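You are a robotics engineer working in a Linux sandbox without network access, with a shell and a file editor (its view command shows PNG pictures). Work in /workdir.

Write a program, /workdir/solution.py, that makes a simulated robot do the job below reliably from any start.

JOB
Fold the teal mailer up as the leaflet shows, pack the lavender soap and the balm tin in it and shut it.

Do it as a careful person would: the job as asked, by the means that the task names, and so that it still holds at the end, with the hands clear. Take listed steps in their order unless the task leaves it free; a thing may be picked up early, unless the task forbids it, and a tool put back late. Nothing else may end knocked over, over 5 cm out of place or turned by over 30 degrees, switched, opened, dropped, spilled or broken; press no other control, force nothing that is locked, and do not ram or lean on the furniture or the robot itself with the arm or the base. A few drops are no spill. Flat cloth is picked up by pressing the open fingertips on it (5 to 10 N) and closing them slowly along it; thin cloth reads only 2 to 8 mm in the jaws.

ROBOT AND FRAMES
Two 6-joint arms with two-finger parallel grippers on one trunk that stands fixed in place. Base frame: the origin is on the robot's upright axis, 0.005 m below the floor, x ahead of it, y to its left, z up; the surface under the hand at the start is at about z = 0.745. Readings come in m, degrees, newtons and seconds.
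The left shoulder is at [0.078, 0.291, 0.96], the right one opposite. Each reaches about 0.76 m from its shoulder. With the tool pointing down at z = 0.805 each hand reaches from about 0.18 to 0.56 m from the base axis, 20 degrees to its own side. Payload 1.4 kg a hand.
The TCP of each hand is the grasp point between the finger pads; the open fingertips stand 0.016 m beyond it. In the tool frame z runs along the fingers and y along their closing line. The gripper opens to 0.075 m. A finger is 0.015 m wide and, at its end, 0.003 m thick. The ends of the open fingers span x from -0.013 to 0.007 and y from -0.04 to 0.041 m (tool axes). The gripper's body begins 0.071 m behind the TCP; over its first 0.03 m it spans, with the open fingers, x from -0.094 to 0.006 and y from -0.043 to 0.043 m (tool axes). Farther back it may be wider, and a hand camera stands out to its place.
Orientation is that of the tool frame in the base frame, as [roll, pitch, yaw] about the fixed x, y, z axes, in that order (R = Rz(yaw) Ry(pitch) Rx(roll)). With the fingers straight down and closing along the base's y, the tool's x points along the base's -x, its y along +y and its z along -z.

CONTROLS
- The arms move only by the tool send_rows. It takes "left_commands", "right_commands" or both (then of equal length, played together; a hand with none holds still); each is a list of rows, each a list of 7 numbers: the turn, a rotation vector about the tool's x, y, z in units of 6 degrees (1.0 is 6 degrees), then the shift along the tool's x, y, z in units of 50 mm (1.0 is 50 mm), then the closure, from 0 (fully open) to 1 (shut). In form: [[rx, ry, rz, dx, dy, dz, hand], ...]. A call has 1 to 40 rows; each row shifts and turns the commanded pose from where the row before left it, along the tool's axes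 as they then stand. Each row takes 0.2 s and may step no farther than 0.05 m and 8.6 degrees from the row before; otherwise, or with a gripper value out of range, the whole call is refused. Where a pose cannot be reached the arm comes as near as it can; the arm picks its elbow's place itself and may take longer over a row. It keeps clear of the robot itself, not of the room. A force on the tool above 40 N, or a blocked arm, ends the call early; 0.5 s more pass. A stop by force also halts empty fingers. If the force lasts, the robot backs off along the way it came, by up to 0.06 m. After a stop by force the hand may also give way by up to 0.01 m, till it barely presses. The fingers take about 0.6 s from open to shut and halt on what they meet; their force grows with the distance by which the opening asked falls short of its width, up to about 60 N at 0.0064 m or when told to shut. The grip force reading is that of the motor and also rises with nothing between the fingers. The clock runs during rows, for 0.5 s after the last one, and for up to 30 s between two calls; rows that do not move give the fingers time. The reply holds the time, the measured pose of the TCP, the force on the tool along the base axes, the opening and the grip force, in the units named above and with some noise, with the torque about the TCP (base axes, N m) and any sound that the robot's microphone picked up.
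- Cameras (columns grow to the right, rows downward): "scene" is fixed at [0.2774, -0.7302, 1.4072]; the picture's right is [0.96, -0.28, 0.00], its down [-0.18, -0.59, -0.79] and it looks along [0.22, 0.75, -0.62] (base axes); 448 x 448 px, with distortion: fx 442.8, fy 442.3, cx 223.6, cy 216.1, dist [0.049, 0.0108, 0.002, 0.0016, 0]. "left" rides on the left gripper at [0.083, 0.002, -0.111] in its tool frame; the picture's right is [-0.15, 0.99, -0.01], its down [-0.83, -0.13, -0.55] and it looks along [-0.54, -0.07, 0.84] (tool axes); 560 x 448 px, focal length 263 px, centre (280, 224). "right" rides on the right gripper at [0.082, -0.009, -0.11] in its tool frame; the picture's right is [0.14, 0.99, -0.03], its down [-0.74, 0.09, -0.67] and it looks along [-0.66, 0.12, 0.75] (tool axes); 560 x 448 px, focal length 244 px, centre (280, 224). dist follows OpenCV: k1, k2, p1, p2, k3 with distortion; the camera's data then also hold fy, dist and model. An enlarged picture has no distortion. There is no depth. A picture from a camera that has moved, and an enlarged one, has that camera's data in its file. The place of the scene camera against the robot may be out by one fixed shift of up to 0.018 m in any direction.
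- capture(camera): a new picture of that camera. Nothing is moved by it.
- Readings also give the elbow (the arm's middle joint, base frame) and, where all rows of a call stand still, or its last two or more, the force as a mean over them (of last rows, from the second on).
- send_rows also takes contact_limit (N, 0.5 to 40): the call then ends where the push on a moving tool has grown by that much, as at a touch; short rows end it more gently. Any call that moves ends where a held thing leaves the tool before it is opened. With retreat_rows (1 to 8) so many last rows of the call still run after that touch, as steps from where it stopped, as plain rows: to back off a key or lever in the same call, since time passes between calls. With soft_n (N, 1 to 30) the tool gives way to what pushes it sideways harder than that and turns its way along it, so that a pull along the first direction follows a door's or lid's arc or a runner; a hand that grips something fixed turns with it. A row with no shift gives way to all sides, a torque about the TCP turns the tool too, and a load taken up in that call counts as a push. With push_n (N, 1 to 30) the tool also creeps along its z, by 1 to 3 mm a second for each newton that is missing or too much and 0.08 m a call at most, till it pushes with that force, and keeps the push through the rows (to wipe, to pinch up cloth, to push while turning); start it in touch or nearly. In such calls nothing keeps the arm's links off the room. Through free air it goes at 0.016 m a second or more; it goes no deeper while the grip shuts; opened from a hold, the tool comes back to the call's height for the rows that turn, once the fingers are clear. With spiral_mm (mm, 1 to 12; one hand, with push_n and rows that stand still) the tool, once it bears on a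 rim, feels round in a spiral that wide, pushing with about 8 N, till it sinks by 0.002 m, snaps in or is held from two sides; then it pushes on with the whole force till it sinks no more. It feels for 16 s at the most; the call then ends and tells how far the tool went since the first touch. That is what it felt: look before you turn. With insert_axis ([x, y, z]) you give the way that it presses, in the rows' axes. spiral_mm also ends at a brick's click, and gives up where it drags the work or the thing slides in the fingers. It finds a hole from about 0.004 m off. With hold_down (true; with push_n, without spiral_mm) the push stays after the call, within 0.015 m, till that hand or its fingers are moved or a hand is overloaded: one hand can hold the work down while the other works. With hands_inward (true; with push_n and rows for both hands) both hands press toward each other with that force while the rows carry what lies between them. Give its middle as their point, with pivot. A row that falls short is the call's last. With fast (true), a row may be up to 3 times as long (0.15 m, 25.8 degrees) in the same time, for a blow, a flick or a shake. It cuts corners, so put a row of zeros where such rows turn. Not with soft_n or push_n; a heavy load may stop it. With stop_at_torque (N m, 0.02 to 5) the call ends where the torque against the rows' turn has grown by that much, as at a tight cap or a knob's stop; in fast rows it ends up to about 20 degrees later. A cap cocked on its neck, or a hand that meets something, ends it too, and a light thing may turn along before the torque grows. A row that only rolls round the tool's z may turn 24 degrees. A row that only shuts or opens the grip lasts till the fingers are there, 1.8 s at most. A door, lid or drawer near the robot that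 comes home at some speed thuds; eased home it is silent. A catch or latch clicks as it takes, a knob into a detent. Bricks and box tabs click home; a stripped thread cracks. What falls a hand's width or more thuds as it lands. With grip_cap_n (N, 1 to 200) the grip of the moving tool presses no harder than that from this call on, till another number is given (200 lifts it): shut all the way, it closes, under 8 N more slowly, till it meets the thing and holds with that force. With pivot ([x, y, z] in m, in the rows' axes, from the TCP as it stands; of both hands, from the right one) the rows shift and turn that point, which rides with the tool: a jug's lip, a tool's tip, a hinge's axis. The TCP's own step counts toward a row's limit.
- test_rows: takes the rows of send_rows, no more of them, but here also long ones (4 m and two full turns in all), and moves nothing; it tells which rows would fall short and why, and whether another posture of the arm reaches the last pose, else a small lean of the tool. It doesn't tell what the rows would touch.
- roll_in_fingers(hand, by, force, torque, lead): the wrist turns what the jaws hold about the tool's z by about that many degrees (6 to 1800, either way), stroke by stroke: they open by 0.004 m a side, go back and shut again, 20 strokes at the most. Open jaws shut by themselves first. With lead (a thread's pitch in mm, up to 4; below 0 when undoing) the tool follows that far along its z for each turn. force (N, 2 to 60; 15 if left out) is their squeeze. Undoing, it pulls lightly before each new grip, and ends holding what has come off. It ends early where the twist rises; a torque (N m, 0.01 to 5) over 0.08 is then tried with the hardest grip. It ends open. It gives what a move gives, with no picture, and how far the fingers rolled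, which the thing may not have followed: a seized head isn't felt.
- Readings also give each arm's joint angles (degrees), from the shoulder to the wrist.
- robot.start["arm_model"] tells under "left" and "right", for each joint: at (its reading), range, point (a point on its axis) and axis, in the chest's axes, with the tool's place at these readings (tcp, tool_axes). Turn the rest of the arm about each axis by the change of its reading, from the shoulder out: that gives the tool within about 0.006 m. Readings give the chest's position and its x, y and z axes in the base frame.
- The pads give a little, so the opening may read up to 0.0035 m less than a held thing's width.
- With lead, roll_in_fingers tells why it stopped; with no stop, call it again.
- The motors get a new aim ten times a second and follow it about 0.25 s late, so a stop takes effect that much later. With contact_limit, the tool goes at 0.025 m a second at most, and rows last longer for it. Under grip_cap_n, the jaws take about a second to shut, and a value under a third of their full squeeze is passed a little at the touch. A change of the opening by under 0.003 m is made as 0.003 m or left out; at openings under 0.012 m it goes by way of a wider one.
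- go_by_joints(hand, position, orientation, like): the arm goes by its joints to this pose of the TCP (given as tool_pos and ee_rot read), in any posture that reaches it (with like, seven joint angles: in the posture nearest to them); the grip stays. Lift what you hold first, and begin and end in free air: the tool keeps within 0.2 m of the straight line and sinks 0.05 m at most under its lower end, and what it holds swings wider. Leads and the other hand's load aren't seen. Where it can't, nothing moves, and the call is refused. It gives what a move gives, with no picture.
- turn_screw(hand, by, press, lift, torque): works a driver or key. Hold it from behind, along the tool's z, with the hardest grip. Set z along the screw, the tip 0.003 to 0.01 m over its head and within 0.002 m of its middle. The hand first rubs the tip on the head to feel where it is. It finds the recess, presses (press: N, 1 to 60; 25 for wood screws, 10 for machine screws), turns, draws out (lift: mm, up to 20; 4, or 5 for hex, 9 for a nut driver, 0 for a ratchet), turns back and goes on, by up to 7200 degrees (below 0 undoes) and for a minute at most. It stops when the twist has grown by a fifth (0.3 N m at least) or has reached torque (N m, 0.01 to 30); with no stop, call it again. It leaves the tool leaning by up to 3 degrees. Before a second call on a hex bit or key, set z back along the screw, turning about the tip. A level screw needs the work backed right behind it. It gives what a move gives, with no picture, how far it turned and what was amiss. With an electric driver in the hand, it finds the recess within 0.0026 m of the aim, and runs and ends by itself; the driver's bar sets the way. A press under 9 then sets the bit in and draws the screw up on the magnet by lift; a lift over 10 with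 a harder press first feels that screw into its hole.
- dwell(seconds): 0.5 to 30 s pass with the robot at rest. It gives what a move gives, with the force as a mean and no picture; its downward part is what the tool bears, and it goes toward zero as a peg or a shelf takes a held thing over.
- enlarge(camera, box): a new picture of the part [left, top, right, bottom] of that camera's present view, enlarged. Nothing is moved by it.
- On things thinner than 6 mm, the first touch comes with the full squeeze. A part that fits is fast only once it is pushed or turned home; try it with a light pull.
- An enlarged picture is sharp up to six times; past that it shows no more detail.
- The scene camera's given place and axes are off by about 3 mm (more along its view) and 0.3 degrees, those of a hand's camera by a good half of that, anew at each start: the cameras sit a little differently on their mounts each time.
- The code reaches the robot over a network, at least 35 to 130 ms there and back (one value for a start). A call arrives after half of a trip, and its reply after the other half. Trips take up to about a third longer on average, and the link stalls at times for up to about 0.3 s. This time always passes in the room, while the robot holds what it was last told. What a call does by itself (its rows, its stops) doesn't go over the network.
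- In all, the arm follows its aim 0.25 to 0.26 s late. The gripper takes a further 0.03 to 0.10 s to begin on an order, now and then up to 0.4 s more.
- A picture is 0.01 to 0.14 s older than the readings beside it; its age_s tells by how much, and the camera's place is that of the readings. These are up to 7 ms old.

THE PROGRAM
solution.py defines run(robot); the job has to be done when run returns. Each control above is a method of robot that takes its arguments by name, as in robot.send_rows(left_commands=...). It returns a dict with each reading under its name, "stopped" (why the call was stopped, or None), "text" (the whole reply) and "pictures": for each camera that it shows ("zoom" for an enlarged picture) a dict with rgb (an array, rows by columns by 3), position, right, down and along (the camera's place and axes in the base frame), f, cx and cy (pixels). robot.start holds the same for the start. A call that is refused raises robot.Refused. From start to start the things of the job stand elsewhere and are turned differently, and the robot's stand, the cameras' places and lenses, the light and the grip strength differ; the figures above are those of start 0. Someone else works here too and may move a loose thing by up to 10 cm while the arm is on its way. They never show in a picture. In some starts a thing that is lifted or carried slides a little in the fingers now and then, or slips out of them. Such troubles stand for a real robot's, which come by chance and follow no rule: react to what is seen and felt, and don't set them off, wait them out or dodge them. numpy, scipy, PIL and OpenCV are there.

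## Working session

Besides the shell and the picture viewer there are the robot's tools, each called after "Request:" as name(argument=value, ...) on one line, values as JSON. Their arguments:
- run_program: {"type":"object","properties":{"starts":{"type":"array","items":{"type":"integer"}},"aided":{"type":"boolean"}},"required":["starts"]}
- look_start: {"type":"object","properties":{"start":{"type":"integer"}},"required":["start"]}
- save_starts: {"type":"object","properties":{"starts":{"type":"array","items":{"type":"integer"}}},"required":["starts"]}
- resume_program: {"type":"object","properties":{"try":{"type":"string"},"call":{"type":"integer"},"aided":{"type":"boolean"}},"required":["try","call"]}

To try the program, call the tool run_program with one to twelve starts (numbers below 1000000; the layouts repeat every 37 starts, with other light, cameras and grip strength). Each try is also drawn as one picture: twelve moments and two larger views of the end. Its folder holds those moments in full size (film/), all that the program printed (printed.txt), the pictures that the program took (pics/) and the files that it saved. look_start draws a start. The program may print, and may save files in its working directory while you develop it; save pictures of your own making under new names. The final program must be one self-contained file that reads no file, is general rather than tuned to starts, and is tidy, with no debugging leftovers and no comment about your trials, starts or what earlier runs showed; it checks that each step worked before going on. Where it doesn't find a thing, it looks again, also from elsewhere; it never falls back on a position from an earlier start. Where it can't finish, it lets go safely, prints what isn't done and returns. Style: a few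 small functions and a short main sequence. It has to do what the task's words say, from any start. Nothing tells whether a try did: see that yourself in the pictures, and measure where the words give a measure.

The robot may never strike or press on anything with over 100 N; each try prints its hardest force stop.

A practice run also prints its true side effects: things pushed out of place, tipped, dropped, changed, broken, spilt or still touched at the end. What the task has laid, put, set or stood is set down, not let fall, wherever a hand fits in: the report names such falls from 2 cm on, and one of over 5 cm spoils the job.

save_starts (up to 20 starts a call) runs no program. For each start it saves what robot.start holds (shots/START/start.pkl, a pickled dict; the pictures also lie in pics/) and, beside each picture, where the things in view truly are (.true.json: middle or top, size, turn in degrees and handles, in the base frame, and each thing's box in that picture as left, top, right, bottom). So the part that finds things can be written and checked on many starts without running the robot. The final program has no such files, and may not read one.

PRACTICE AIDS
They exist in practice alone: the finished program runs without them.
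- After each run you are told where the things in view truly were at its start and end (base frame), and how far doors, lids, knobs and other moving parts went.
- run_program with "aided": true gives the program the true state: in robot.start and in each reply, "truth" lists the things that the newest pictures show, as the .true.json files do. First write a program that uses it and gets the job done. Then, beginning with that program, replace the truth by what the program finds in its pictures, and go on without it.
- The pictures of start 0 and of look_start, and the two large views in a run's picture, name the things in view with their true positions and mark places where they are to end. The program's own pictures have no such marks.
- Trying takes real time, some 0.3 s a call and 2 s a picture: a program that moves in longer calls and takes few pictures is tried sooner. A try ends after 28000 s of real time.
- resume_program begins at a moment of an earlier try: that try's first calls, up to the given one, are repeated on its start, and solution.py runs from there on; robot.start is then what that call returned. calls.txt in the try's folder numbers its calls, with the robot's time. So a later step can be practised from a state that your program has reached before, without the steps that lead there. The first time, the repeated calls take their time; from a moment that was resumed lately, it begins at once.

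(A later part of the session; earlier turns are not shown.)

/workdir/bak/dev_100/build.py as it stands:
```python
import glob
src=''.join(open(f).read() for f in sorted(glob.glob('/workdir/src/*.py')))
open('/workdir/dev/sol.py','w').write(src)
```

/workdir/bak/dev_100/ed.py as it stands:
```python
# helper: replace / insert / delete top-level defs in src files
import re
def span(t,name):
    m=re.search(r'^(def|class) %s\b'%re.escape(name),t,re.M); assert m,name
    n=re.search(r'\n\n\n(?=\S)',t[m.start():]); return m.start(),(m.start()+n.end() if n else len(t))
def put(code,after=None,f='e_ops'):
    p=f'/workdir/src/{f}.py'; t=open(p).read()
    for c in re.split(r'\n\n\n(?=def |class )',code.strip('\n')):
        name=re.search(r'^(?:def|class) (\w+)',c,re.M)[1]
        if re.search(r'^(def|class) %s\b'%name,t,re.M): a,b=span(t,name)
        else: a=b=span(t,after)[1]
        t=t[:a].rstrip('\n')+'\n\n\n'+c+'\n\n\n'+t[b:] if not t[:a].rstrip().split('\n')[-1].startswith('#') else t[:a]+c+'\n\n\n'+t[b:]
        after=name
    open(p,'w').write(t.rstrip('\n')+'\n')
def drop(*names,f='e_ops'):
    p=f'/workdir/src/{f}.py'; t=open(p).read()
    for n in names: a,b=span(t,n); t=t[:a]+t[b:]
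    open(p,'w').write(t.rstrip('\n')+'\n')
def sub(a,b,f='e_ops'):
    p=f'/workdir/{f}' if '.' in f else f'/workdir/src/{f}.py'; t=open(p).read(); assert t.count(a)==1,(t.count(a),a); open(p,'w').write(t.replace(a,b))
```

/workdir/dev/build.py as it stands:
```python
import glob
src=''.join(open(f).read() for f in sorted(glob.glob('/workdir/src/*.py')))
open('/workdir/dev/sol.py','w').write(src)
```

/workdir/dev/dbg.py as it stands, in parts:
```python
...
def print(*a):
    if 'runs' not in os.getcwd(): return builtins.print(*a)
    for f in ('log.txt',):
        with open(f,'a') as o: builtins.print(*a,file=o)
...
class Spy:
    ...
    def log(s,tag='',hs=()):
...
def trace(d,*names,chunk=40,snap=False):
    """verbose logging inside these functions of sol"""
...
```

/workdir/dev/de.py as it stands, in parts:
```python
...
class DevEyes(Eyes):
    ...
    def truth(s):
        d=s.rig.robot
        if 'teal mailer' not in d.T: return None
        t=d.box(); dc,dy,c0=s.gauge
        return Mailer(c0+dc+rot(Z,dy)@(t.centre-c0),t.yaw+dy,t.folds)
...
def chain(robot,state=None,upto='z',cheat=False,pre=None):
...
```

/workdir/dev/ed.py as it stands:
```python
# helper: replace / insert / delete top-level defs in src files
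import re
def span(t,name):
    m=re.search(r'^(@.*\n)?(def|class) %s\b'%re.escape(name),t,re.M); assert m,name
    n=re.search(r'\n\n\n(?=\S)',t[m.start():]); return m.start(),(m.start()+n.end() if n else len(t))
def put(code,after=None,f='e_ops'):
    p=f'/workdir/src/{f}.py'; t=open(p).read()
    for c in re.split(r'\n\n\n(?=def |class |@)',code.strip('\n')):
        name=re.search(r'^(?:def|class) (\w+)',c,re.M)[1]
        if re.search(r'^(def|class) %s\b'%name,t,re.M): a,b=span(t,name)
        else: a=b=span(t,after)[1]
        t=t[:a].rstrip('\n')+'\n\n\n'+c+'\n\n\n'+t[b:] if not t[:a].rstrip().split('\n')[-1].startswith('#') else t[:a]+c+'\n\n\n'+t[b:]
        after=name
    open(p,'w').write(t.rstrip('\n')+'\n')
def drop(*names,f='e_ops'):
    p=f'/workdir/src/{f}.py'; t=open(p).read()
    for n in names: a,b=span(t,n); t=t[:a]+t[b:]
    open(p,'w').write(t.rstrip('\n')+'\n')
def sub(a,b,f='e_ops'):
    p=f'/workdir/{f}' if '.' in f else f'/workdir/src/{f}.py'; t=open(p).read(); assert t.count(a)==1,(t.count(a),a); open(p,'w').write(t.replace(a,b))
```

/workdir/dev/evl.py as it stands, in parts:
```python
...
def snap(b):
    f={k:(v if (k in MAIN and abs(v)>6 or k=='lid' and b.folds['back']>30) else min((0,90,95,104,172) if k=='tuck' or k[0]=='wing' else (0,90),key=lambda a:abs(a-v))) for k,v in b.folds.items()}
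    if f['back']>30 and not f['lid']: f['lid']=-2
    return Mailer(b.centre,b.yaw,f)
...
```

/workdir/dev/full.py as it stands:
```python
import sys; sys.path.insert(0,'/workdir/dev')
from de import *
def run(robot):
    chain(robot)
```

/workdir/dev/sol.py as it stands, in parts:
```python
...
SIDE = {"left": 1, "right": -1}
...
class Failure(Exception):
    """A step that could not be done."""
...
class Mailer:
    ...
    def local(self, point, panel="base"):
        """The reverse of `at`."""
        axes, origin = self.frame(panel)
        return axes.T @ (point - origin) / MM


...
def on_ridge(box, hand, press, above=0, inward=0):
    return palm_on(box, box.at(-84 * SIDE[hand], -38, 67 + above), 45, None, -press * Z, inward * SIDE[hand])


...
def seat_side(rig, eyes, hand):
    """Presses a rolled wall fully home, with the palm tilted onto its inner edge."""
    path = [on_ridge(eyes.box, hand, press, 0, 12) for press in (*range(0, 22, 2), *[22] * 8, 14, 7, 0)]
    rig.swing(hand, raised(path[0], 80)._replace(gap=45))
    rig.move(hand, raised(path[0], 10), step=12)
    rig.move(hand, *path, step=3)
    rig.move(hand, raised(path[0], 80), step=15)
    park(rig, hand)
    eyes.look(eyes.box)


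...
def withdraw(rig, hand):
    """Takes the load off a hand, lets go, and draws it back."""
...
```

```bash
cd /workdir && dev/lg 1 | cut -c1-200
```

```text
=== 126_start40
> seat_side
[419] . box[382 22 749] y-82 l[-203 6 114] e[-115 -24 21] f[0 1 1] g44.6 F89 B90 t-85 i-94
[420] . box[382 22 749] y-82 l[-89 26 89] e[0 -4 -4] f[-1 1 1] g44.6 F89 B90 t-85 i-94
[421] . box[382 22 749] y-82 l[-90 27 21] e[-1 -3 -2] f[0 0 1] g44.6 F89 B90 t-85 i-94
[422] . box[382 22 749] y-82 l[-88 29 11] e[0 -1 -2] f[0 -1 8] g44.6 F89 B90 t-85 i-94
[423] . box[382 22 749] y-82 l[-88 28 10] e[0 -2 -3] f[0 -2 16] g44.6 F89 B90
[424] . box[382 22 749] y-82 l[-88 28 9] e[0 -2 -5] f[1 -1 21] g44.8 F89 B90 t-95 i-86
[425] . box[382 22 749] y-82 l[-88 29 10] e[0 -1 -3] f[-1 -3 12] g44.8 F90 B90 t-95 i-86
[426] . box[382 22 749] y-82 l[-88 30 10] e[1 0 -3] f[0 -1 6] g44.6 F90 B90 t-95 i-86
[427] . box[382 22 749] y-82 l[-88 31 93] e[0 1 0] f[-1 -1 -1] g44.6 F90 B90 t-95 i-86
[428] . box[382 22 749] y-82 l[-222 5 126] e[44 51 -60] f[0 -1 -1] g0.0 F90 B90 t-95 i-86
[429] . box[382 22 749] y-82 l[-269 -45 184] e[-3 2 -2] f[0 -1 -1] g0.0 F90 B90 t-95 i-86
[432] seat_side box[382 22 749] y-82 F90 B90 t-95 i-86 | d[1.4 0.9 0. ] dy0.3 t-90/95 i-90/86
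> seat_side
[433] . box[382 22 749] y-82 r[215 -18 109] e[115 -47 16] f[0 -2 0] g45.4 F90 B90 t-95 i-86
[434] . box[382 22 749] y-82 r[97 22 87] e[-3 -6 -6] f[0 -2 0] g45.4 F90 B90 t-95 i-86
[435] . box[382 22 749] y-82 r[99 25 20] e[-1 -4 -3] f[0 0 1] g45.4 F90 B90 t-95 i-86
[436] . box[382 22 749] y-82 r[96 27 12] e[-3 -2 -1] f[0 0 5] g45.4 F90 B90 t-95 i-86
[437] . box[382 22 749] y-82 r[96 25 10] e[-4 -3 -3] f[-1 0 16] g45.4 F90 B90 t-94 i-86
[438] . box[382 22 749] y-82 r[97 23 8] e[-3 -6 -5] f[-1 0 21] g45.5 F90 B90 t+95 i+86 t-94 i-86
[439] . box[382 22 749] y-82 r[96 26 11] e[-4 -2 -2] f[0 -4 11] g45.5 F90 B90 t+95 i+86 t-94 i-86
[440] . box[382 22 749] y-82 r[97 27 12] e[-3 -1 -1] f[1 -2 5] g45.4 F90 B90 t+95 i+86 t-94 i-86
[441] . box[382 21 749] y-82 r[97 27 94] e[-2 -1 1] f[0 0 -1] g45.4 F90 B90 t+95 i+86 t-94 i-86
[442] . box[382 21 749] y-82 r[259 -47 132] e[-28 75 -54] f[0 1 1] g0.0 F90 B90 t+95 i+86 t-94 i-86
[443] . box[382 21 749] y-82 r[288 -123 184] e[1 -1 -2] f[-1 1 0] g0.0 F90 B90 t+95 i+86 t-94 i-86
[446] seat_side box[382 21 749] y-82 F90 B90 t+95 i+86 t-94 i-86 | d[0.7 1.3 0. ] dy0.3 t+90/95 i+90/86 t-90/94 i-90/86
```

```bash
cd /workdir && dev/py - <<'E'
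from ed import *
sub('''on_ridge(eyes.box, hand, press, 0, 12) for press in (*range(0, 22, 2), *[22] * 8, 14, 7, 0)]''','''on_ridge(eyes.box, hand, press, 0, 8) for press in (*range(0, 18, 2), *[17] * 8, 12, 6, 0)]''','e_ops')
E
python3 dev/build.py
cat > solution.py <<'E'
import sys; sys.path.insert(0,'/workdir/dev')
from de import *
def run(robot):
    d=chain(robot,'119_start40/e',upto='e',pre=lambda d:(trace(d,'withdraw',snap=True),[sol.withdraw(d.rig,h) for h in SIDE]))
E
```

```text
(no output)
```

Request:
resume_program(try="119_start40", call=349, aided=true)

```text
start 40: the program ran to its end; ended at 480 s after 16 calls; force stops 0; side effects: none; picture: runs/127_start40/film.png
truly, at the start (base frame, m): teal mailer middle [0.251, 0.115, 0.749], turned -98.0 degrees; lavender soap middle [0.388, -0.111, 0.758], turned -10.0 degrees; teal mailer inside top [0.255, 0.114, 0.75], turned -98.0 degrees; balm tin middle [0.396, 0.421, 0.756], turned 158.0 degrees; teal mailer right outer wall middle [0.235, -0.005, 0.749], turned to -0.0 degrees (shut 90.0, open 0.0); teal mailer right back ear middle [0.323, -0.006, 0.749], turned to 0.0 degrees (shut 90.0, open 0.0); teal mailer right wall top middle [0.23, -0.041, 0.749], turned to 0.0 degrees (shut 90.0, open 0.0); teal mailer back wall middle [0.339, 0.103, 0.749], turned to -0.0 degrees (shut 90.0, open 0.0); teal mailer right inner wall middle [0.225, -0.076, 0.749], turned to 0.0 degrees (shut 90.0, open 0.0); teal mailer right front ear middle [0.149, 0.018, 0.749], turned to -0.0 degrees (shut 90.0, open 0.0); teal mailer front wall middle [0.163, 0.127, 0.749], turned to 0.0 degrees (shut 90.0, open 0.0); teal mailer right lid wing middle [0.412, -0.009, 0.749], turned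 to 0.0 degrees (shut 90.0, open 0.0); teal mailer lid middle [0.426, 0.091, 0.749], turned to -0.0 degrees (shut 90.0, open 0.0); teal mailer left back ear middle [0.353, 0.212, 0.749], turned to 0.0 degrees (shut 90.0, open 0.0); teal mailer left outer wall middle [0.267, 0.235, 0.749], turned to -0.0 degrees (shut 90.0, open 0.0); teal mailer left front ear middle [0.179, 0.236, 0.749], turned to -0.0 degrees (shut 90.0, open 0.0)
truly, at the end (base frame, m): teal mailer middle [0.379, 0.003, 0.749], turned -87.0 degrees; lavender soap middle [0.465, -0.392, 0.758], turned 1.0 degrees; teal mailer inside top [0.383, 0.003, 0.75], turned -87.0 degrees; balm tin middle [0.396, 0.421, 0.756], turned 158.0 degrees; teal mailer right inner wall middle [0.388, -0.189, 0.75], turned to -0.0 degrees (shut 90.0, open 0.0); teal mailer left lid wing middle [0.438, 0.107, 0.869], turned to 0.5 degrees (shut 90.0, open 0.0); teal mailer right wall top middle [0.386, -0.154, 0.749], turned to 0.0 degrees (shut 90.0, open 0.0); teal mailer right lid wing middle [0.447, -0.095, 0.869], turned to 0.0 degrees (shut 90.0, open 0.0); teal mailer left wall top middle [0.376, 0.088, 0.814], turned to 84.8 degrees (shut 90.0, open 0.0); teal mailer right front ear middle [0.35, -0.084, 0.781], turned to 88.7 degrees (shut 90.0, open 0.0); teal mailer left front ear middle [0.343, 0.087, 0.781], turned to 89.5 degrees (shut 90.0, open 0.0); teal mailer right outer wall middle [0.385, -0.118, 0.749], turned to 0.5 degrees (shut 90.0, open 0.0); teal mailer left outer wall middle [0.376, 0.092, 0.781], turned to 89.6 degrees (shut 90.0, open 0.0); teal mailer left inner wall middle [0.376, 0.084, 0.782], turned to 94.5 degrees (shut 90.0, open 0.0); teal mailer right back ear middle [0.416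, -0.08, 0.781], turned to 89.9 degrees (shut 90.0, open 0.0); teal mailer left back ear middle [0.409, 0.09, 0.781], turned to 89.5 degrees (shut 90.0, open 0.0)
truly, parts that move: teal mailer right outer wall turns from 90 (shut) to 0 (open) degrees: -0 at the start, -0 to 0.7 on the way, 0.5 at the end; teal mailer right back ear turns from 90 (shut) to 0 (open) degrees: 0 at the start, 0 to 89.9 on the way, 89.9 at the end; teal mailer right wall top turns from 90 (shut) to 0 (open) degrees: 0 at the start, 0 to 0 on the way, 0 at the end; teal mailer back wall turns from 90 (shut) to 0 (open) degrees: -0 at the start, -0 to 87.1 on the way, 87.1 at the end; teal mailer right inner wall turns from 90 (shut) to 0 (open) degrees: 0 at the start, 0 to 0 on the way, -0 at the end; teal mailer right front ear turns from 90 (shut) to 0 (open) degrees: -0 at the start, -0 to 90.3 on the way, 88.7 at the end; teal mailer front wall turns from 90 (shut) to 0 (open) degrees: 0 at the start, 0 to 87.2 on the way, 87.2 at the end; teal mailer right lid wing turns from 90 (shut) to 0 (open) degrees: 0 at the start, 0 to 0 on the way, 0 at the end
```

```bash
cd /workdir && dev/lg 1 | cut -c1-200
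```

```text
=== 127_start40
> withdraw
[354] . box[379 3 749] y-88 l[-83 29 11] e[1 1 1] f[-1 -3 5] g8.5 F87 B85 t-85 i-96
[356] . box[379 3 749] y-88 l[-83 30 11] e[1 2 1] f[0 1 0] g28.4 F87 B85 t-85 i-96
[357] . box[379 3 749] y-88 l[-84 -28 86] e[-2 0 -1] f[1 1 -1] g28.4 F87 B85 t-85 i-96
[358] . box[379 3 749] y-88 l[-282 -65 184] e[-2 2 -2] f[0 0 -1] g0.0 F87 B85 t-85 i-96
> withdraw
[360] . box[379 3 749] y-88 r[90 23 15] e[0 1 1] f[1 -2 9] g2.2 F87 B85 t-85 i-94
[361] . box[379 3 749] y-88 r[90 23 15] e[0 2 2] f[2 -2 7] g2.2 F87 B85 t-85 i-94
[362] . box[379 3 749] y-88 r[90 23 15] e[0 2 2] f[0 -1 -1] g22.1 F87 B87 t-85 i-94
[363] . box[379 3 749] y-88 r[88 -38 83] e[0 1 -2] f[-1 1 0] g22.1 F87 B87 t-85 i-94
[364] . box[379 3 749] y-88 r[283 -88 182] e[4 3 -4] f[0 0 -1] g0.0 F87 B87 t-85 i-94
```

```bash
cd /workdir && python3 dev/build.py && cp -r src bak/src_128 && cp dev/full.py solution.py
```

```text
(no output)
```

Request:
run_program(starts=[37,38,39,43,44,47], aided=true)

```text
start 37: the program ran to its end; ended at 684 s after 517 calls; force stops 0; side effects: none; picture: runs/128_start37/film.png
truly, at the start (base frame, m): teal mailer middle [0.424, 0.087, 0.747], turned 111.0 degrees; lavender soap middle [0.304, -0.266, 0.756], turned 176.0 degrees; teal mailer inside top [0.421, 0.086, 0.748], turned 111.0 degrees; balm tin middle [0.436, 0.391, 0.754], turned -72.0 degrees; teal mailer left lid wing middle [0.295, -0.069, 0.747], turned to 0.0 degrees (shut 90.0, open 0.0); teal mailer lid middle [0.259, 0.025, 0.747], turned to -0.0 degrees (shut 90.0, open 0.0); teal mailer tuck flap middle [0.181, -0.004, 0.747], turned to -0.0 degrees (shut 90.0, open 0.0); teal mailer left back ear middle [0.381, -0.046, 0.747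], turned to 0.0 degrees (shut 90.0, open 0.0); teal mailer back wall middle [0.341, 0.056, 0.747], turned to -0.0 degrees (shut 90.0, open 0.0); teal mailer right inner wall middle [0.357, 0.267, 0.747], turned to 0.0 degrees (shut 90.0, open 0.0); teal mailer right wall top middle [0.369, 0.234, 0.747], turned to 0.0 degrees (shut 90.0, open 0.0); teal mailer right outer wall middle [0.382, 0.201, 0.747], turned to -0.0 degrees (shut 90.0, open 0.0); teal mailer right back ear middle [0.304, 0.159, 0.747], turned to 0.0 degrees (shut 90.0, open 0.0); teal mailer right lid wing middle [0.224, 0.12, 0.747], turned to 0.0 degrees (shut 90.0, open 0.0); teal mailer left outer wall middle [0.467, -0.026, 0.747], turned to -0.0 degrees (shut 90.0, open 0.0); teal mailer left wall top middle [0.48, -0.059, 0.747], turned to 0.0 degrees (shut 90.0, open 0.0)
truly, at the end (base frame, m): teal mailer left wall top middle [0.355, 0.07, 0.812], turned to 91.6 degrees (shut 90.0, open 0.0); teal mailer right wall top middle [0.422, -0.087, 0.812], turned to 93.6 degrees (shut 90.0, open 0.0); teal mailer left outer wall middle [0.354, 0.073, 0.78], turned to 89.6 degrees (shut 90.0, open 0.0); teal mailer left inner wall middle [0.356, 0.066, 0.78], turned to 87.7 degrees (shut 90.0, open 0.0); teal mailer left lid wing middle [0.359, 0.062, 0.786], turned to 91.4 degrees (shut 90.0, open 0.0); teal mailer right outer wall middle [0.423, -0.09, 0.78], turned to 89.6 degrees (shut 90.0, open 0.0); teal mailer right inner wall middle [0.42, -0.083, 0.78], turned to 85.8 degrees (shut 90.0, open 0.0); teal mailer right lid wing middle [0.417, -0.074, 0.786], turned to 103.3 degrees (shut 90.0, open 0.0); teal mailer front wall middle [0.336, -0.031, 0.779], turned to 89.2 degrees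 (shut 90.0, open 0.0); teal mailer lid middle [0.388, -0.008, 0.81], turned to 91.2 degrees (shut 90.0, open 0.0); teal mailer back wall middle [0.44, 0.013, 0.78], turned to 91.2 degrees (shut 90.0, open 0.0)
truly, parts that move: teal mailer left lid wing turns from 90 (shut) to 0 (open) degrees: 0 at the start, 0 to 172 on the way, 91.4 at the end; teal mailer lid turns from 90 (shut) to 0 (open) degrees: -0 at the start, -8.1 to 91.2 on the way, 91.2 at the end; teal mailer tuck flap turns from 90 (shut) to 0 (open) degrees: -0 at the start, -1.1 to 110.9 on the way, 88.4 at the end; teal mailer left back ear turns from 90 (shut) to 0 (open) degrees: 0 at the start, -1.3 to 172 on the way, 89.5 at the end; teal mailer back wall turns from 90 (shut) to 0 (open) degrees: -0 at the start, -0.2 to 110 on the way, 91.2 at the end; teal mailer right inner wall turns from 90 (shut) to 0 (open) degrees: 0 at the start, 0 to 103.3 on the way, 85.8 at the end; teal mailer right wall top turns from 90 (shut) to 0 (open) degrees: 0 at the start, 0 to 99.4 on the way, 93.6 at the end; teal mailer right outer wall turns from 90 (shut) to 0 (open) degrees: -0 at the start, -0 to 90.4 on the way, 89.6 at the end

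start 38: the program ran to its end; ended at 721 s after 537 calls; force stops 0; side effects: none; picture: runs/128_start38/film.png
truly, at the start (base frame, m): teal mailer middle [0.441, -0.004, 0.748], turned -132.0 degrees; lavender soap middle [0.339, -0.403, 0.758], turned 98.0 degrees; teal mailer inside top [0.444, -0.007, 0.75], turned -132.0 degrees; balm tin middle [0.503, 0.25, 0.755], turned 106.0 degrees; teal mailer front wall middle [0.375, 0.055, 0.748], turned to 0.0 degrees (shut 90.0, open 0.0); teal mailer right front ear middle [0.302, -0.027, 0.748], turned to -0.0 degrees (shut 90.0, open 0.0); teal mailer left front ear middle [0.449, 0.136, 0.748], turned to -0.0 degrees (shut 90.0, open 0.0); teal mailer right inner wall middle [0.313, -0.147, 0.748], turned to 0.0 degrees (shut 90.0, open 0.0); teal mailer right wall top middle [0.336, -0.121, 0.748], turned to 0.0 degrees (shut 90.0, open 0.0); teal mailer right outer wall middle [0.36, -0.094, 0.748], turned to -0.0 degrees (shut 90.0, open 0.0); teal mailer right back ear middle [0.433, -0.144, 0.748], turned to 0.0 degrees (shut 90.0, open 0.0); teal mailer left outer wall middle [0.521, 0.086, 0.748], turned to -0.0 degrees (shut 90.0, open 0.0); teal mailer left wall top middle [0.545, 0.113, 0.748], turned to 0.0 degrees (shut 90.0, open 0.0); teal mailer back wall middle [0.507, -0.063, 0.748], turned to -0.0 degrees (shut 90.0, open 0.0); teal mailer left inner wall middle [0.569, 0.139, 0.748], turned to 0.0 degrees (shut 90.0, open 0.0); teal mailer right lid wing middle [0.505, -0.197, 0.748], turned to 0.0 degrees (shut 90.0, open 0.0)
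truly, at the end (base frame, m): teal mailer left wall top middle [0.366, 0.076, 0.813], turned to 90.7 degrees (shut 90.0, open 0.0); teal mailer left outer wall middle [0.365, 0.079, 0.781], turned to 89.6 degrees (shut 90.0, open 0.0); teal mailer left inner wall middle [0.367, 0.072, 0.781], turned to 88.7 degrees (shut 90.0, open 0.0); teal mailer right wall top middle [0.421, -0.085, 0.813], turned to 88.6 degrees (shut 90.0, open 0.0); teal mailer right outer wall middle [0.423, -0.089, 0.781], turned to 89.6 degrees (shut 90.0, open 0.0); teal mailer right inner wall middle [0.42, -0.082, 0.781], turned to 90.8 degrees (shut 90.0, open 0.0); teal mailer front wall middle [0.34, -0.023, 0.78], turned to 89.2 degrees (shut 90.0, open 0.0); teal mailer lid middle [0.394, -0.005, 0.811], turned to 91.3 degrees (shut 90.0, open 0.0); teal mailer back wall middle [0.447, 0.013, 0.781], turned to 91.1 degrees (shut 90.0, open 0.0)
truly, parts that move: teal mailer front wall turns from 90 (shut) to 0 (open) degrees: 0 at the start, 0 to 92.4 on the way, 89.2 at the end; teal mailer right front ear turns from 90 (shut) to 0 (open) degrees: -0 at the start, -1.1 to 172 on the way, 89.5 at the end; teal mailer left front ear turns from 90 (shut) to 0 (open) degrees: -0 at the start, -1.1 to 172 on the way, 89.5 at the end; teal mailer right inner wall turns from 90 (shut) to 0 (open) degrees: 0 at the start, 0 to 110.4 on the way, 90.8 at the end; teal mailer right wall top turns from 90 (shut) to 0 (open) degrees: 0 at the start, 0 to 99.3 on the way, 88.6 at the end; teal mailer right outer wall turns from 90 (shut) to 0 (open) degrees: -0 at the start, -0 to 90.4 on the way, 89.6 at the end; teal mailer right back ear turns from 90 (shut) to 0 (open) degrees: 0 at the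 start, -1.4 to 172 on the way, 89.5 at the end; teal mailer left outer wall turns from 90 (shut) to 0 (open) degrees: -0 at the start, -0 to 90.4 on the way, 89.6 at the end

start 39: the program ran to its end; ended at 756 s after 566 calls; force stops 0; side effects: none; picture: runs/128_start39/film.png
truly, at the start (base frame, m): teal mailer middle [0.396, 0.016, 0.739], turned -121.0 degrees; lavender soap middle [0.492, -0.276, 0.747], turned -108.0 degrees; teal mailer inside top [0.4, 0.014, 0.74], turned -121.0 degrees; balm tin middle [0.509, 0.293, 0.747], turned -58.0 degrees; teal mailer right inner wall middle [0.297, -0.148, 0.739], turned to 0.0 degrees (shut 90.0, open 0.0); teal mailer right lid wing middle [0.495, -0.162, 0.739], turned to 0.0 degrees (shut 90.0, open 0.0); teal mailer left front ear middle [0.378, 0.156, 0.739], turned to -0.0 degrees (shut 90.0, open 0.0); teal mailer right wall top middle [0.315, -0.118, 0.739], turned to 0.0 degrees (shut 90.0, open 0.0); teal mailer right back ear middle [0.414, -0.123, 0.739], turned to 0.0 degrees (shut 90.0, open 0.0); teal mailer left inner wall middle [0.496, 0.181, 0.739], turned to 0.0 degrees (shut 90.0, open 0.0)
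truly, at the end (base frame, m): teal mailer middle [0.376, 0.006, 0.739], turned -62.0 degrees; teal mailer left wall top middle [0.336, 0.081, 0.804], turned to 91.0 degrees (shut 90.0, open 0.0); teal mailer right wall top middle [0.415, -0.07, 0.804], turned to 87.9 degrees (shut 90.0, open 0.0); teal mailer left outer wall middle [0.334, 0.084, 0.771], turned to 89.6 degrees (shut 90.0, open 0.0); teal mailer left inner wall middle [0.338, 0.078, 0.772], turned to 88.4 degrees (shut 90.0, open 0.0); teal mailer left lid wing middle [0.342, 0.073, 0.777], turned to 94.3 degrees (shut 90.0, open 0.0); teal mailer right outer wall middle [0.417, -0.072, 0.771], turned to 89.6 degrees (shut 90.0, open 0.0); teal mailer right inner wall middle [0.414, -0.066, 0.772], turned to 91.4 degrees (shut 90.0, open 0.0); teal mailer front wall middle [0.325, -0.021, 0.771], turned to 89.2 degrees (shut 90.0, open 0.0); teal mailer tuck flap middle [0.328, -0.019, 0.77], turned to 88.4 degrees (shut 90.0, open 0.0); teal mailer lid middle [0.376, 0.006, 0.801], turned to 91.3 degrees (shut 90.0, open 0.0); teal mailer back wall middle [0.425, 0.032, 0.771], turned to 91.1 degrees (shut 90.0, open 0.0)
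truly, parts that move: teal mailer right inner wall turns from 90 (shut) to 0 (open) degrees: 0 at the start, 0 to 108.1 on the way, 91.4 at the end; teal mailer right lid wing turns from 90 (shut) to 0 (open) degrees: 0 at the start, 0 to 172 on the way, 103.3 at the end; teal mailer left front ear turns from 90 (shut) to 0 (open) degrees: -0 at the start, -1.2 to 172 on the way, 89.5 at the end; teal mailer right wall top turns from 90 (shut) to 0 (open) degrees: 0 at the start, 0 to 99.3 on the way, 87.9 at the end; teal mailer right back ear turns from 90 (shut) to 0 (open) degrees: 0 at the start, -1.4 to 172 on the way, 89.5 at the end; teal mailer left inner wall turns from 90 (shut) to 0 (open) degrees: 0 at the start, 0 to 108.8 on the way, 88.4 at the end; teal mailer right outer wall turns from 90 (shut) to 0 (open) degrees: -0 at the start, -0 to 90.4 on the way, 89.6 at the end; teal mailer left wall top turns from 90 (shut) to 0 (open) degrees: 0 at the start, 0 to 96.7 on the way, 91 at the end

start 43: the program ran to its end; ended at 720 s after 550 calls; force stops 0; side effects: none; picture: runs/128_start43/film.png
truly, at the start (base frame, m): teal mailer middle [0.404, -0.042, 0.738], turned 164.0 degrees; lavender soap middle [0.346, -0.379, 0.748], turned -127.0 degrees; teal mailer inside top [0.403, -0.046, 0.739], turned 164.0 degrees; balm tin middle [0.402, 0.222, 0.745], turned -13.0 degrees; teal mailer lid middle [0.355, -0.212, 0.738], turned to -0.0 degrees (shut 90.0, open 0.0); teal mailer tuck flap middle [0.332, -0.293, 0.738], turned to -0.0 degrees (shut 90.0, open 0.0); teal mailer right lid wing middle [0.258, -0.184, 0.738], turned to 0.0 degrees (shut 90.0, open 0.0); teal mailer back wall middle [0.379, -0.128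, 0.738], turned to -0.0 degrees (shut 90.0, open 0.0); teal mailer left lid wing middle [0.452, -0.24, 0.738], turned to 0.0 degrees (shut 90.0, open 0.0); teal mailer right back ear middle [0.274, -0.096, 0.738], turned to 0.0 degrees (shut 90.0, open 0.0); teal mailer left back ear middle [0.485, -0.157, 0.738], turned to 0.0 degrees (shut 90.0, open 0.0); teal mailer right outer wall middle [0.287, -0.009, 0.738], turned to -0.0 degrees (shut 90.0, open 0.0); teal mailer right wall top middle [0.253, 0.001, 0.738], turned to 0.0 degrees (shut 90.0, open 0.0); teal mailer left outer wall middle [0.52, -0.076, 0.738], turned to -0.0 degrees (shut 90.0, open 0.0); teal mailer right inner wall middle [0.219, 0.01, 0.738], turned to 0.0 degrees (shut 90.0, open 0.0); teal mailer left wall top middle [0.555, -0.086, 0.738], turned to 0.0 degrees (shut 90.0, open 0.0)
truly, at the end (base frame, m): teal mailer left wall top middle [0.364, 0.075, 0.803], turned to 89.4 degrees (shut 90.0, open 0.0); teal mailer right wall top middle [0.425, -0.085, 0.803], turned to 90.7 degrees (shut 90.0, open 0.0); teal mailer right front ear middle [0.395, -0.096, 0.769], turned to 89.5 degrees (shut 90.0, open 0.0); teal mailer left outer wall middle [0.363, 0.078, 0.771], turned to 89.6 degrees (shut 90.0, open 0.0); teal mailer left inner wall middle [0.366, 0.071, 0.771], turned to 90.0 degrees (shut 90.0, open 0.0); teal mailer right outer wall middle [0.426, -0.088, 0.771], turned to 89.6 degrees (shut 90.0, open 0.0); teal mailer right inner wall middle [0.423, -0.081, 0.771], turned to 88.7 degrees (shut 90.0, open 0.0); teal mailer right lid wing middle [0.421, -0.072, 0.777], turned to 103.2 degrees (shut 90.0, open 0.0); teal mailer front wall middle [0.341, -0.025, 0.77],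 turned to 89.2 degrees (shut 90.0, open 0.0); teal mailer tuck flap middle [0.344, -0.024, 0.769], turned to 88.4 degrees (shut 90.0, open 0.0); teal mailer lid middle [0.395, -0.005, 0.8], turned to 91.3 degrees (shut 90.0, open 0.0); teal mailer back wall middle [0.447, 0.015, 0.77], turned to 91.2 degrees (shut 90.0, open 0.0)
truly, parts that move: teal mailer lid turns from 90 (shut) to 0 (open) degrees: -0 at the start, -8.3 to 91.3 on the way, 91.3 at the end; teal mailer tuck flap turns from 90 (shut) to 0 (open) degrees: -0 at the start, -1 to 110.9 on the way, 88.4 at the end; teal mailer right lid wing turns from 90 (shut) to 0 (open) degrees: 0 at the start, 0 to 172 on the way, 103.2 at the end; teal mailer back wall turns from 90 (shut) to 0 (open) degrees: -0 at the start, -0.3 to 107.8 on the way, 91.2 at the end; teal mailer left lid wing turns from 90 (shut) to 0 (open) degrees: 0 at the start, 0 to 172 on the way, 92.7 at the end; teal mailer right back ear turns from 90 (shut) to 0 (open) degrees: 0 at the start, -1.4 to 172 on the way, 89.5 at the end; teal mailer left back ear turns from 90 (shut) to 0 (open) degrees: 0 at the start, -1.4 to 172 on the way, 89.5 at the end; teal mailer right outer wall turns from 90 (shut) to 0 (open) degrees: -0 at the start, -0 to 90.4 on the way, 89.6 at the end

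start 44: the program ran to its end; ended at 717 s after 548 calls; force stops 0; side effects: none; picture: runs/128_start44/film.png
truly, at the start (base frame, m): teal mailer middle [0.395, 0.124, 0.736], turned 166.0 degrees; lavender soap middle [0.334, 0.462, 0.745], turned -56.0 degrees; teal mailer inside top [0.394, 0.12, 0.737], turned 166.0 degrees; balm tin middle [0.372, -0.307, 0.743], turned 153.0 degrees; teal mailer right lid wing middle [0.255, -0.024, 0.736], turned to 0.0 degrees (shut 90.0, open 0.0); teal mailer lid middle [0.354, -0.048, 0.736], turned to -0.0 degrees (shut 90.0, open 0.0); teal mailer tuck flap middle [0.334, -0.129, 0.736], turned to -0.0 degrees (shut 90.0, open 0.0); teal mailer right back ear middle [0.268, 0.064, 0.736], turned to 0.0 degrees (shut 90.0, open 0.0); teal mailer back wall middle [0.374, 0.037, 0.736], turned to -0.0 degrees (shut 90.0, open 0.0); teal mailer right front ear middle [0.308, 0.235, 0.736], turned to -0.0 degrees (shut 90.0, open 0.0); teal mailer left lid wing middle [0.452, -0.072, 0.736], turned to 0.0 degrees (shut 90.0, open 0.0); teal mailer right outer wall middle [0.277, 0.152, 0.736], turned to -0.0 degrees (shut 90.0, open 0.0); teal mailer right wall top middle [0.242, 0.16, 0.736], turned to 0.0 degrees (shut 90.0, open 0.0); teal mailer right inner wall middle [0.208, 0.169, 0.736], turned to 0.0 degrees (shut 90.0, open 0.0); teal mailer front wall middle [0.416, 0.21, 0.736], turned to 0.0 degrees (shut 90.0, open 0.0); teal mailer left back ear middle [0.481, 0.013, 0.736], turned to 0.0 degrees (shut 90.0, open 0.0)
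truly, at the end (base frame, m): teal mailer middle [0.393, -0.003, 0.736], turned -68.0 degrees; teal mailer left wall top middle [0.361, 0.076, 0.801], turned to 89.1 degrees (shut 90.0, open 0.0); teal mailer right front ear middle [0.396, -0.094, 0.767], turned to 89.5 degrees (shut 90.0, open 0.0); teal mailer right wall top middle [0.425, -0.082, 0.801], turned to 93.6 degrees (shut 90.0, open 0.0); teal mailer left outer wall middle [0.36, 0.079, 0.768], turned to 89.6 degrees (shut 90.0, open 0.0); teal mailer left inner wall middle [0.362, 0.072, 0.769], turned to 90.3 degrees (shut 90.0, open 0.0); teal mailer left lid wing middle [0.366, 0.068, 0.774], turned to 92.7 degrees (shut 90.0, open 0.0); teal mailer right outer wall middle [0.427, -0.085, 0.768], turned to 89.6 degrees (shut 90.0, open 0.0); teal mailer right inner wall middle [0.424, -0.079, 0.768], turned to 85.8 degrees (shut 90.0, open 0.0); teal mailer right lid wing middle [0.421, -0.069, 0.775], turned to 103.2 degrees (shut 90.0, open 0.0); teal mailer front wall middle [0.34, -0.025, 0.768], turned to 89.2 degrees (shut 90.0, open 0.0); teal mailer tuck flap middle [0.343, -0.024, 0.767], turned to 88.4 degrees (shut 90.0, open 0.0); teal mailer lid middle [0.393, -0.003, 0.798], turned to 91.3 degrees (shut 90.0, open 0.0); teal mailer back wall middle [0.445, 0.018, 0.768], turned to 91.2 degrees (shut 90.0, open 0.0)
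truly, parts that move: teal mailer right lid wing turns from 90 (shut) to 0 (open) degrees: 0 at the start, 0 to 172 on the way, 103.2 at the end; teal mailer lid turns from 90 (shut) to 0 (open) degrees: -0 at the start, -8.1 to 91.3 on the way, 91.3 at the end; teal mailer tuck flap turns from 90 (shut) to 0 (open) degrees: -0 at the start, -1.1 to 108.8 on the way, 88.4 at the end; teal mailer right back ear turns from 90 (shut) to 0 (open) degrees: 0 at the start, -1.3 to 172 on the way, 89.5 at the end; teal mailer back wall turns from 90 (shut) to 0 (open) degrees: -0 at the start, -0.3 to 109.9 on the way, 91.2 at the end; teal mailer right front ear turns from 90 (shut) to 0 (open) degrees: -0 at the start, -1.2 to 172 on the way, 89.5 at the end; teal mailer left lid wing turns from 90 (shut) to 0 (open) degrees: 0 at the start, 0 to 172 on the way, 92.7 at the end; teal mailer right outer wall turns from 90 (shut) to 0 (open) degrees: -0 at the start, -0 to 90.4 on the way, 89.6 at the end

start 47: the program ran to its end; ended at 777 s after 557 calls; force stops 0; side effects: none; picture: runs/128_start47/film.png
truly, at the start (base frame, m): teal mailer middle [0.415, 0.167, 0.746], turned 57.0 degrees; lavender soap middle [0.578, -0.096, 0.755], turned 67.0 degrees; teal mailer inside top [0.412, 0.169, 0.747], turned 57.0 degrees; balm tin middle [0.283, 0.497, 0.753], turned -106.0 degrees; teal mailer lid middle [0.268, 0.264, 0.746], turned to -0.0 degrees (shut 90.0, open 0.0); teal mailer back wall middle [0.341, 0.216, 0.746], turned to -0.0 degrees (shut 90.0, open 0.0); teal mailer right lid wing middle [0.323, 0.348, 0.746], turned to 0.0 degrees (shut 90.0, open 0.0); teal mailer tuck flap middle [0.198, 0.31, 0.746], turned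 to -0.0 degrees (shut 90.0, open 0.0); teal mailer left lid wing middle [0.212, 0.18, 0.746], turned to 0.0 degrees (shut 90.0, open 0.0); teal mailer right back ear middle [0.403, 0.307, 0.746], turned to 0.0 degrees (shut 90.0, open 0.0); teal mailer left back ear middle [0.282, 0.123, 0.746], turned to 0.0 degrees (shut 90.0, open 0.0); teal mailer right outer wall middle [0.482, 0.268, 0.746], turned to -0.0 degrees (shut 90.0, open 0.0); teal mailer left outer wall middle [0.349, 0.066, 0.746], turned to -0.0 degrees (shut 90.0, open 0.0); teal mailer right wall top middle [0.502, 0.298, 0.746], turned to 0.0 degrees (shut 90.0, open 0.0); teal mailer left wall top middle [0.329, 0.036, 0.746], turned to 0.0 degrees (shut 90.0, open 0.0); teal mailer right inner wall middle [0.521, 0.327, 0.746], turned to 0.0 degrees (shut 90.0, open 0.0)
truly, at the end (base frame, m): teal mailer middle [0.397, 0.0, 0.746], turned -69.0 degrees; teal mailer left wall top middle [0.366, 0.08, 0.811], turned to 93.0 degrees (shut 90.0, open 0.0); teal mailer right front ear middle [0.398, -0.091, 0.777], turned to 89.5 degrees (shut 90.0, open 0.0); teal mailer right wall top middle [0.428, -0.079, 0.811], turned to 87.6 degrees (shut 90.0, open 0.0); teal mailer left outer wall middle [0.365, 0.083, 0.779], turned to 89.6 degrees (shut 90.0, open 0.0); teal mailer right outer wall middle [0.429, -0.083, 0.779], turned to 89.6 degrees (shut 90.0, open 0.0); teal mailer left inner wall middle [0.368, 0.076, 0.778], turned to 86.4 degrees (shut 90.0, open 0.0); teal mailer left lid wing middle [0.371, 0.071, 0.785], turned to 93.4 degrees (shut 90.0, open 0.0); teal mailer right inner wall middle [0.426, -0.076, 0.779], turned to 91.7 degrees (shut 90.0, open 0.0); teal mailer right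 lid wing middle [0.424, -0.066, 0.785], turned to 103.2 degrees (shut 90.0, open 0.0); teal mailer front wall middle [0.344, -0.02, 0.778], turned to 89.2 degrees (shut 90.0, open 0.0); teal mailer tuck flap middle [0.347, -0.019, 0.777], turned to 88.3 degrees (shut 90.0, open 0.0); teal mailer lid middle [0.397, 0.0, 0.808], turned to 91.3 degrees (shut 90.0, open 0.0); teal mailer back wall middle [0.449, 0.02, 0.778], turned to 91.1 degrees (shut 90.0, open 0.0)
truly, parts that move: teal mailer lid turns from 90 (shut) to 0 (open) degrees: -0 at the start, -7.7 to 91.3 on the way, 91.3 at the end; teal mailer back wall turns from 90 (shut) to 0 (open) degrees: -0 at the start, -0.3 to 107.8 on the way, 91.1 at the end; teal mailer right lid wing turns from 90 (shut) to 0 (open) degrees: 0 at the start, 0 to 172 on the way, 103.2 at the end; teal mailer tuck flap turns from 90 (shut) to 0 (open) degrees: -0 at the start, -1 to 109.6 on the way, 88.3 at the end; teal mailer left lid wing turns from 90 (shut) to 0 (open) degrees: 0 at the start, 0 to 172 on the way, 93.4 at the end; teal mailer right back ear turns from 90 (shut) to 0 (open) degrees: 0 at the start, -1.4 to 172 on the way, 89.5 at the end; teal mailer left back ear turns from 90 (shut) to 0 (open) degrees: 0 at the start, -1.4 to 172 on the way, 89.5 at the end; teal mailer right outer wall turns from 90 (shut) to 0 (open) degrees: -0 at the start, -0 to 90.4 on the way, 89.6 at the end
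```

```bash
cd /workdir && dev/sm 6 | cut -c1-260
```

```text
=== 128_start37  a115 b149 c172 d237(F87 B89)** e315** f381 g435 h488 i501 j516 J  -8, -25 -17, -23 -6, -20 -12, -19 -15, -32
[487] turn_by_lid box[397 -2 747] y-70 soap[-33 12 12] tin[27 9 11] F90 B91 w+172 w-91 | d[0.5 5.3 0. ] dy0.9 t+90/94 i+90/86 w-95/91
END [516] press_lid box[388 -9 747] y-67 soap[-33 7 12] tin[27 6 10] F89 B91 L91 T88 w+103 w-91 
=== 128_start38 ? a134 b169 c194 d259(F86 B88)** e334** f402 g455 h508 i521 j536 J  -9, -24 -14, -20 -9, -24 -15, -20 -53, -84
[199] square_up box[379 -3 749] y-92 t1 F70 B83 L4 | d[-1.7 6.7 -1. ] dy0.0 B86/83 L0/4
 # 364 {'stopped': 'stopped in row 9 (right hand): the held thing left the tool'}
[513] tuck_in box[399 -1 749] y-72 t1 soap[-36 1 12] tin[25 -2 10] F90 B90 L39 w+172 w-93 | d[ 6.3 -0.6 -1. ] dy0.9 B93/90 L34/39
END [536] press_lid box[394 -5 748] y-71 soap[-38 1 13] tin[25 -1 10] F89 B91 L91 T88 w+103 w-93 
=== 128_start39  a132 b168 c193 d260(F85 B87)** e334** f402 g470 h523 i550 j565 J  -16, -31 -12, -16 -7, -21 -13, -18 -5, 6 -14, -34
[536] tuck_in box[385 12 739] y-65 soap[-40 7 11] tin[22 0 11] F90 B91 L73 T6 w+172 w-94 | d[-0.6 -1.4 0. ] dy-0.1 T104/6
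END [565] press_lid box[376 6 739] y-62 soap[-41 7 11] tin[22 1 11] F89 B91 L91 T88 w+103 w-94 
=== 128_start43  a108 b144 c169 d232(F86 B88)** e311** f392 g468 h521 i534 j549 J  -7, -24 -12, -18 -8, -23 -11, -16 -61, -97
 # 315 {'right hand out of reach, approached as far as the arm can': "row 1 (row 1: the arm can't take that pose from this posture; short by 0.0 m and 4.0 degrees)"}
 # 346 {'right hand out of reach, approached as far as the arm can': "row 1 (row 1: the arm can't take that pose from this posture; short by 0.0 m and 3.0 degrees)"}
 # 352 {'stopped': 'stopped in row 1 (right hand): the held thing left the tool'}
END [549] press_lid box[395 -5 738] y-69 soap[-39 8 13] F89 B91 L91 T88 w+103 w-93 
=== 128_start44 ? a113 b149 c174 d242(F87 B88)** e318** f382? g466 h519 i532 j547 J  -8, -23 -14, -19 -7, -25 -13, -22 -28, -52
[179] square_up box[383 -1 737] y-90 t1 F70 B82 L4 | d[-1. 4.7 -1. ] dy-0.3 B86/82 L-0/4
[183] square_up box[382 1 736] y-91 F70 B80 L8 | d[0.7 0.6 0. ] dy-0.1 B84/80 L1/8
 # 353 {'left hand out of reach, approached as far as the arm can': "row 1 (row 1: the arm can't take that pose from this posture; short by 0.0 m and 3.0 degrees)"}
 # 456 {'right hand out of reach, approached as far as the arm can': "row 1 (row 1: the arm can't take that pose from this posture; short by 0.0 m and 4.0 degrees)"}
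END [547] press_lid box[393 -3 736] y-68 soap[-25 5 12] tin[28 7 10] F89 B91 L91 T88 w+103 w-93 
=== 128_start47  a116 b152 c180 d247(F86 B89)** e328** f401? g475 h528 i541 j556 J  -5, -20 -3, -6 -6, -21 -12, -18 -21, -38
 # 172 {'right hand out of reach, approached as far as the arm can': "row 1 (row 1: the arm can't take that pose from this posture; short by 0.0 m and 5.0 degrees)"}
 # 312 {'right hand out of reach, approached as far as the arm can': "row 1 (row 1: the arm can't take that pose from this posture; short by 0.0 m and 4.0 degrees)"}
 # 319 {'stopped': 'stopped in row 10 (right hand): the held thing left the tool'}
 # 371 {'right hand out of reach, approached as far as the arm can': "row 1 (row 1: the arm can't take that pose from this posture; short by 0.0 m and 3.0 degrees)"}
 # 455 {'left hand out of reach, approached as far as the arm can': "row 2 (row 2: the arm would meet the robot's body; short by 0.017 m and 3.0 degrees)"}
 # 458 {'left hand out of reach, approached as far as the arm can': "row 1 (row 1: the arm would meet the robot's body; short by 0.006 m and 1.0 degrees)"}
END [556] press_lid box[397 0 746] y-69 soap[-29 7 12] tin[24 -6 10] F89 B91 L91 T88 w+103 w-93 
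```

```bash
cd /workdir; dev/lg 4 h | sed -n 1,12p | cut -c1-200; grep -B1 -A1 "turn_by_lid" runs/128_start39/log.txt | cut -c1-200; sed -n 308,320p runs/128_start43/calls.txt | tr '\n' ';'; echo;  sed -n 340,354p runs/128_start43/calls.txt | tr '\n' ';'; echo; sed -n 166,176p runs/128_start47/calls.txt | tr '\n' ';'; echo; grep -A16 "MARK.*/f" runs/128_start47/log.txt | grep -v look | cut -c1-170;  grep -A30 "MARK.*/f" runs/128_start47/log.txt | grep "notice tin" | cut -c1-170
```

```text
=== 128_start39
<h 523>
[528] tuck_in box[394 13 739] y-67 soap[-41 6 11] tin[21 0 11] F90 B91 L36 w+172 w-94 | d[0.9 0.8 0. ] dy0.2 
[536] tuck_in box[385 12 739] y-65 soap[-40 7 11] tin[22 0 11] F90 B91 L73 T6 w+172 w-94 | d[-0.6 -1.4 0. ] dy-0.1 T104/6
judge T [-5, 6]
[542] tuck_in box[384 11 739] y-64 soap[-41 7 11] tin[21 1 11] F90 B90 L43 T6 w+172 w-94 | d[0.6 2.2 0. ] dy0.2 T0/6
[550] tuck_in box[382 9 739] y-63 soap[-40 7 11] tin[22 1 11] F90 B91 L67 T105 w+172 w-94 | d[-0.9 -0.7 0. ] dy0.0 
judge T [-14, -34] <i 550>
[558] press_lid box[379 7 739] y-63 soap[-41 7 11] tin[21 2 11] F90 B91 L65 T105 w+103 w-94 | d[-1.4 1.1 0. ] dy0.7 
[565] press_lid box[376 6 739] y-62 soap[-41 7 11] tin[22 1 11] F89 B91 L91 T88 w+103 w-94 | d[ 0.4 -0.4 0. ] dy0.0 L87/91 <j 565>
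=== 128_start43
<h 521>
      look d[-0.9 0.9 0. ] dy-0.2 
[484] turn_by_lid box[401 9 739] y-78 t0 soap[-39 7 11] tin[23 6 11] F89 B90 L5 fe+90 be+90 o+90 t+88 i+92 fe-90 be-90 o-90 t-91 i-88
      look d[-0.7 0.1 0. ] dy-0.2 
--
      look d[1. 0.3 0. ] dy0.3 
[504] turn_by_lid box[398 13 739] y-90 t0 soap[-38 5 11] tin[24 4 11] F90 B91 L3 fe+90 be+90 o+90 t+88 i+92 w+172 fe-90 be-90 o-90 t-91 i-88
      look d[ 0.5 -0.7 0. ] dy0.4 
--
      look d[ 0.7 -0.4 0. ] dy0.1 
[522] turn_by_lid box[398 17 739] y-69 t0 soap[-40 9 11] tin[22 4 11] F90 B91 L2 fe+90 be+90 o+90 t+88 i+92 w+172 fe-90 be-90 o-90 t-91 i-88 w-94
      look d[1.8 2.5 0. ] dy0.6 
308 403.1 s send_rows;309 403.1 s enlarge;310 403.2 s capture;311 403.2 s capture;312 403.4 s enlarge;313 404.2 s send_rows;314 405.0 s send_rows;315 406.4 s send_rows;316 407.1 s go_by_joints;317 407.9 s go_by_joints;318 408.7 s send_rows;319 409.4 s send_rows;320 410.8 s send_rows;
340 446.0 s send_rows;341 447.8 s send_rows;342 449.6 s send_rows;343 451.3 s send_rows;344 453.1 s send_rows;345 453.9 s send_rows;346 455.2 s send_rows;347 456.0 s go_by_joints;348 456.8 s go_by_joints;349 457.6 s send_rows;350 458.3 s send_rows;351 459.5 s send_rows;352 461.2 s send_rows;353 461.9 s go_by_joints;354 462.7 s go_by_joints;
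166 215.8 s capture;167 219.1 s send_rows;168 222.9 s send_rows;169 224.0 s send_rows;170 232.9 s send_rows;171 235.2 s send_rows;172 237.1 s send_rows;173 238.0 s go_by_joints;174 238.8 s go_by_joints;175 239.6 s send_rows;176 241.1 s send_rows;
MARK 128_start47/f call 401
[404] notice soap right (array([ 462., -403.]), 179) ([0.479, -0.392, 0.755], 0.0, 0)
[415] notice soap right None ([0.425, -0.378, 0.755], 1.0, 0)
[417] notice soap None (array([ 415., -384.]), 1) ([0.425, -0.378, 0.755], 1.0, 0)
[419] notice soap right (array([ 407., -388.]), 0) ([0.425, -0.378, 0.755], 1.0, 0)
[427] pack box[392 3 746] y-90 t0 F89 B89 L-3 fe+90 be+90 o+90 t+86 i+94 fe-90 be-90 o-90 t-93 i-86
[439] notice soap right (array([387.,  32.]), 180) ([0.398, 0.036, 0.758], 2.0, 0)
[443] pack box[387 11 746] y-94 t0 soap[-26 9 12] F89 B89 L-2 fe+90 be+90 o+90 t+86 i+94 fe-90 be-90 o-90 t-93 i-86
[445] notice tin left (array([272., 494.]), 108) ([0.283, 0.497, 0.753], -106.0, 0)
[453] pack box[387 11 746] y-94 t0 soap[-26 9 12] F89 B89 L-2 fe+90 be+90 o+90 t+86 i+94 fe-90 be-90 o-90 t-93 i-86
   # 455 {'left hand out of reach, approached as far as the arm can': "row 2 (row 2: the arm would meet the robot's body; short by 0.017 m and 3.0 degrees)"}
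   # 458 {'left hand out of reach, approached as far as the arm can': "row 1 (row 1: the arm would meet the robot's body; short by 0.006 m and 1.0 degrees)"}
[471] notice tin left (array([379., -27.]), 91) ([0.389, -0.017, 0.756], -172.0, 0)
[475] pack box[389 11 746] y-94 t0 soap[-26 9 12] tin[28 2 10] F89 B89 L-2 fe+90 be+90 o+90 t+86 i+94 fe-90 be-90 o-90 t-93 i-86
[445] notice tin left (array([272., 494.]), 108) ([0.283, 0.497, 0.753], -106.0, 0)
[471] notice tin left (array([379., -27.]), 91) ([0.389, -0.017, 0.756], -172.0, 0)
```

```bash
cd /workdir && cat > solution.py <<'E'
import sys; sys.path.insert(0,'/workdir/dev')
from de import *
def run(robot):
    an,se=Rig.anchor,Rig.send; Rig.anchor=lambda s:None; Rig.send=lambda s,o:None
    def pre(d):
        Rig.anchor,Rig.send=an,se
        d.snap('h')
        mb=d.rig.move_both
        def hook():
            b=d.eyes.truth(); a=d.rig['left']; d.log('.',list(SIDE)); print('     tuck-frame tip',(b.local(a.now.tip,'tuck')-[0,231.1,0]).round())
        def w(paths,**k):
            if len(paths)==2: hook(); d.chunk=9; d.hook=hook
            return mb(paths,**k)
        d.rig.move_both=w
        def j(*a): raise Failure('stop')
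        d.eyes.judge=j
    d=chain(robot,'128_start39/h',upto='i',pre=pre)
E
```

```text
(no output)
```

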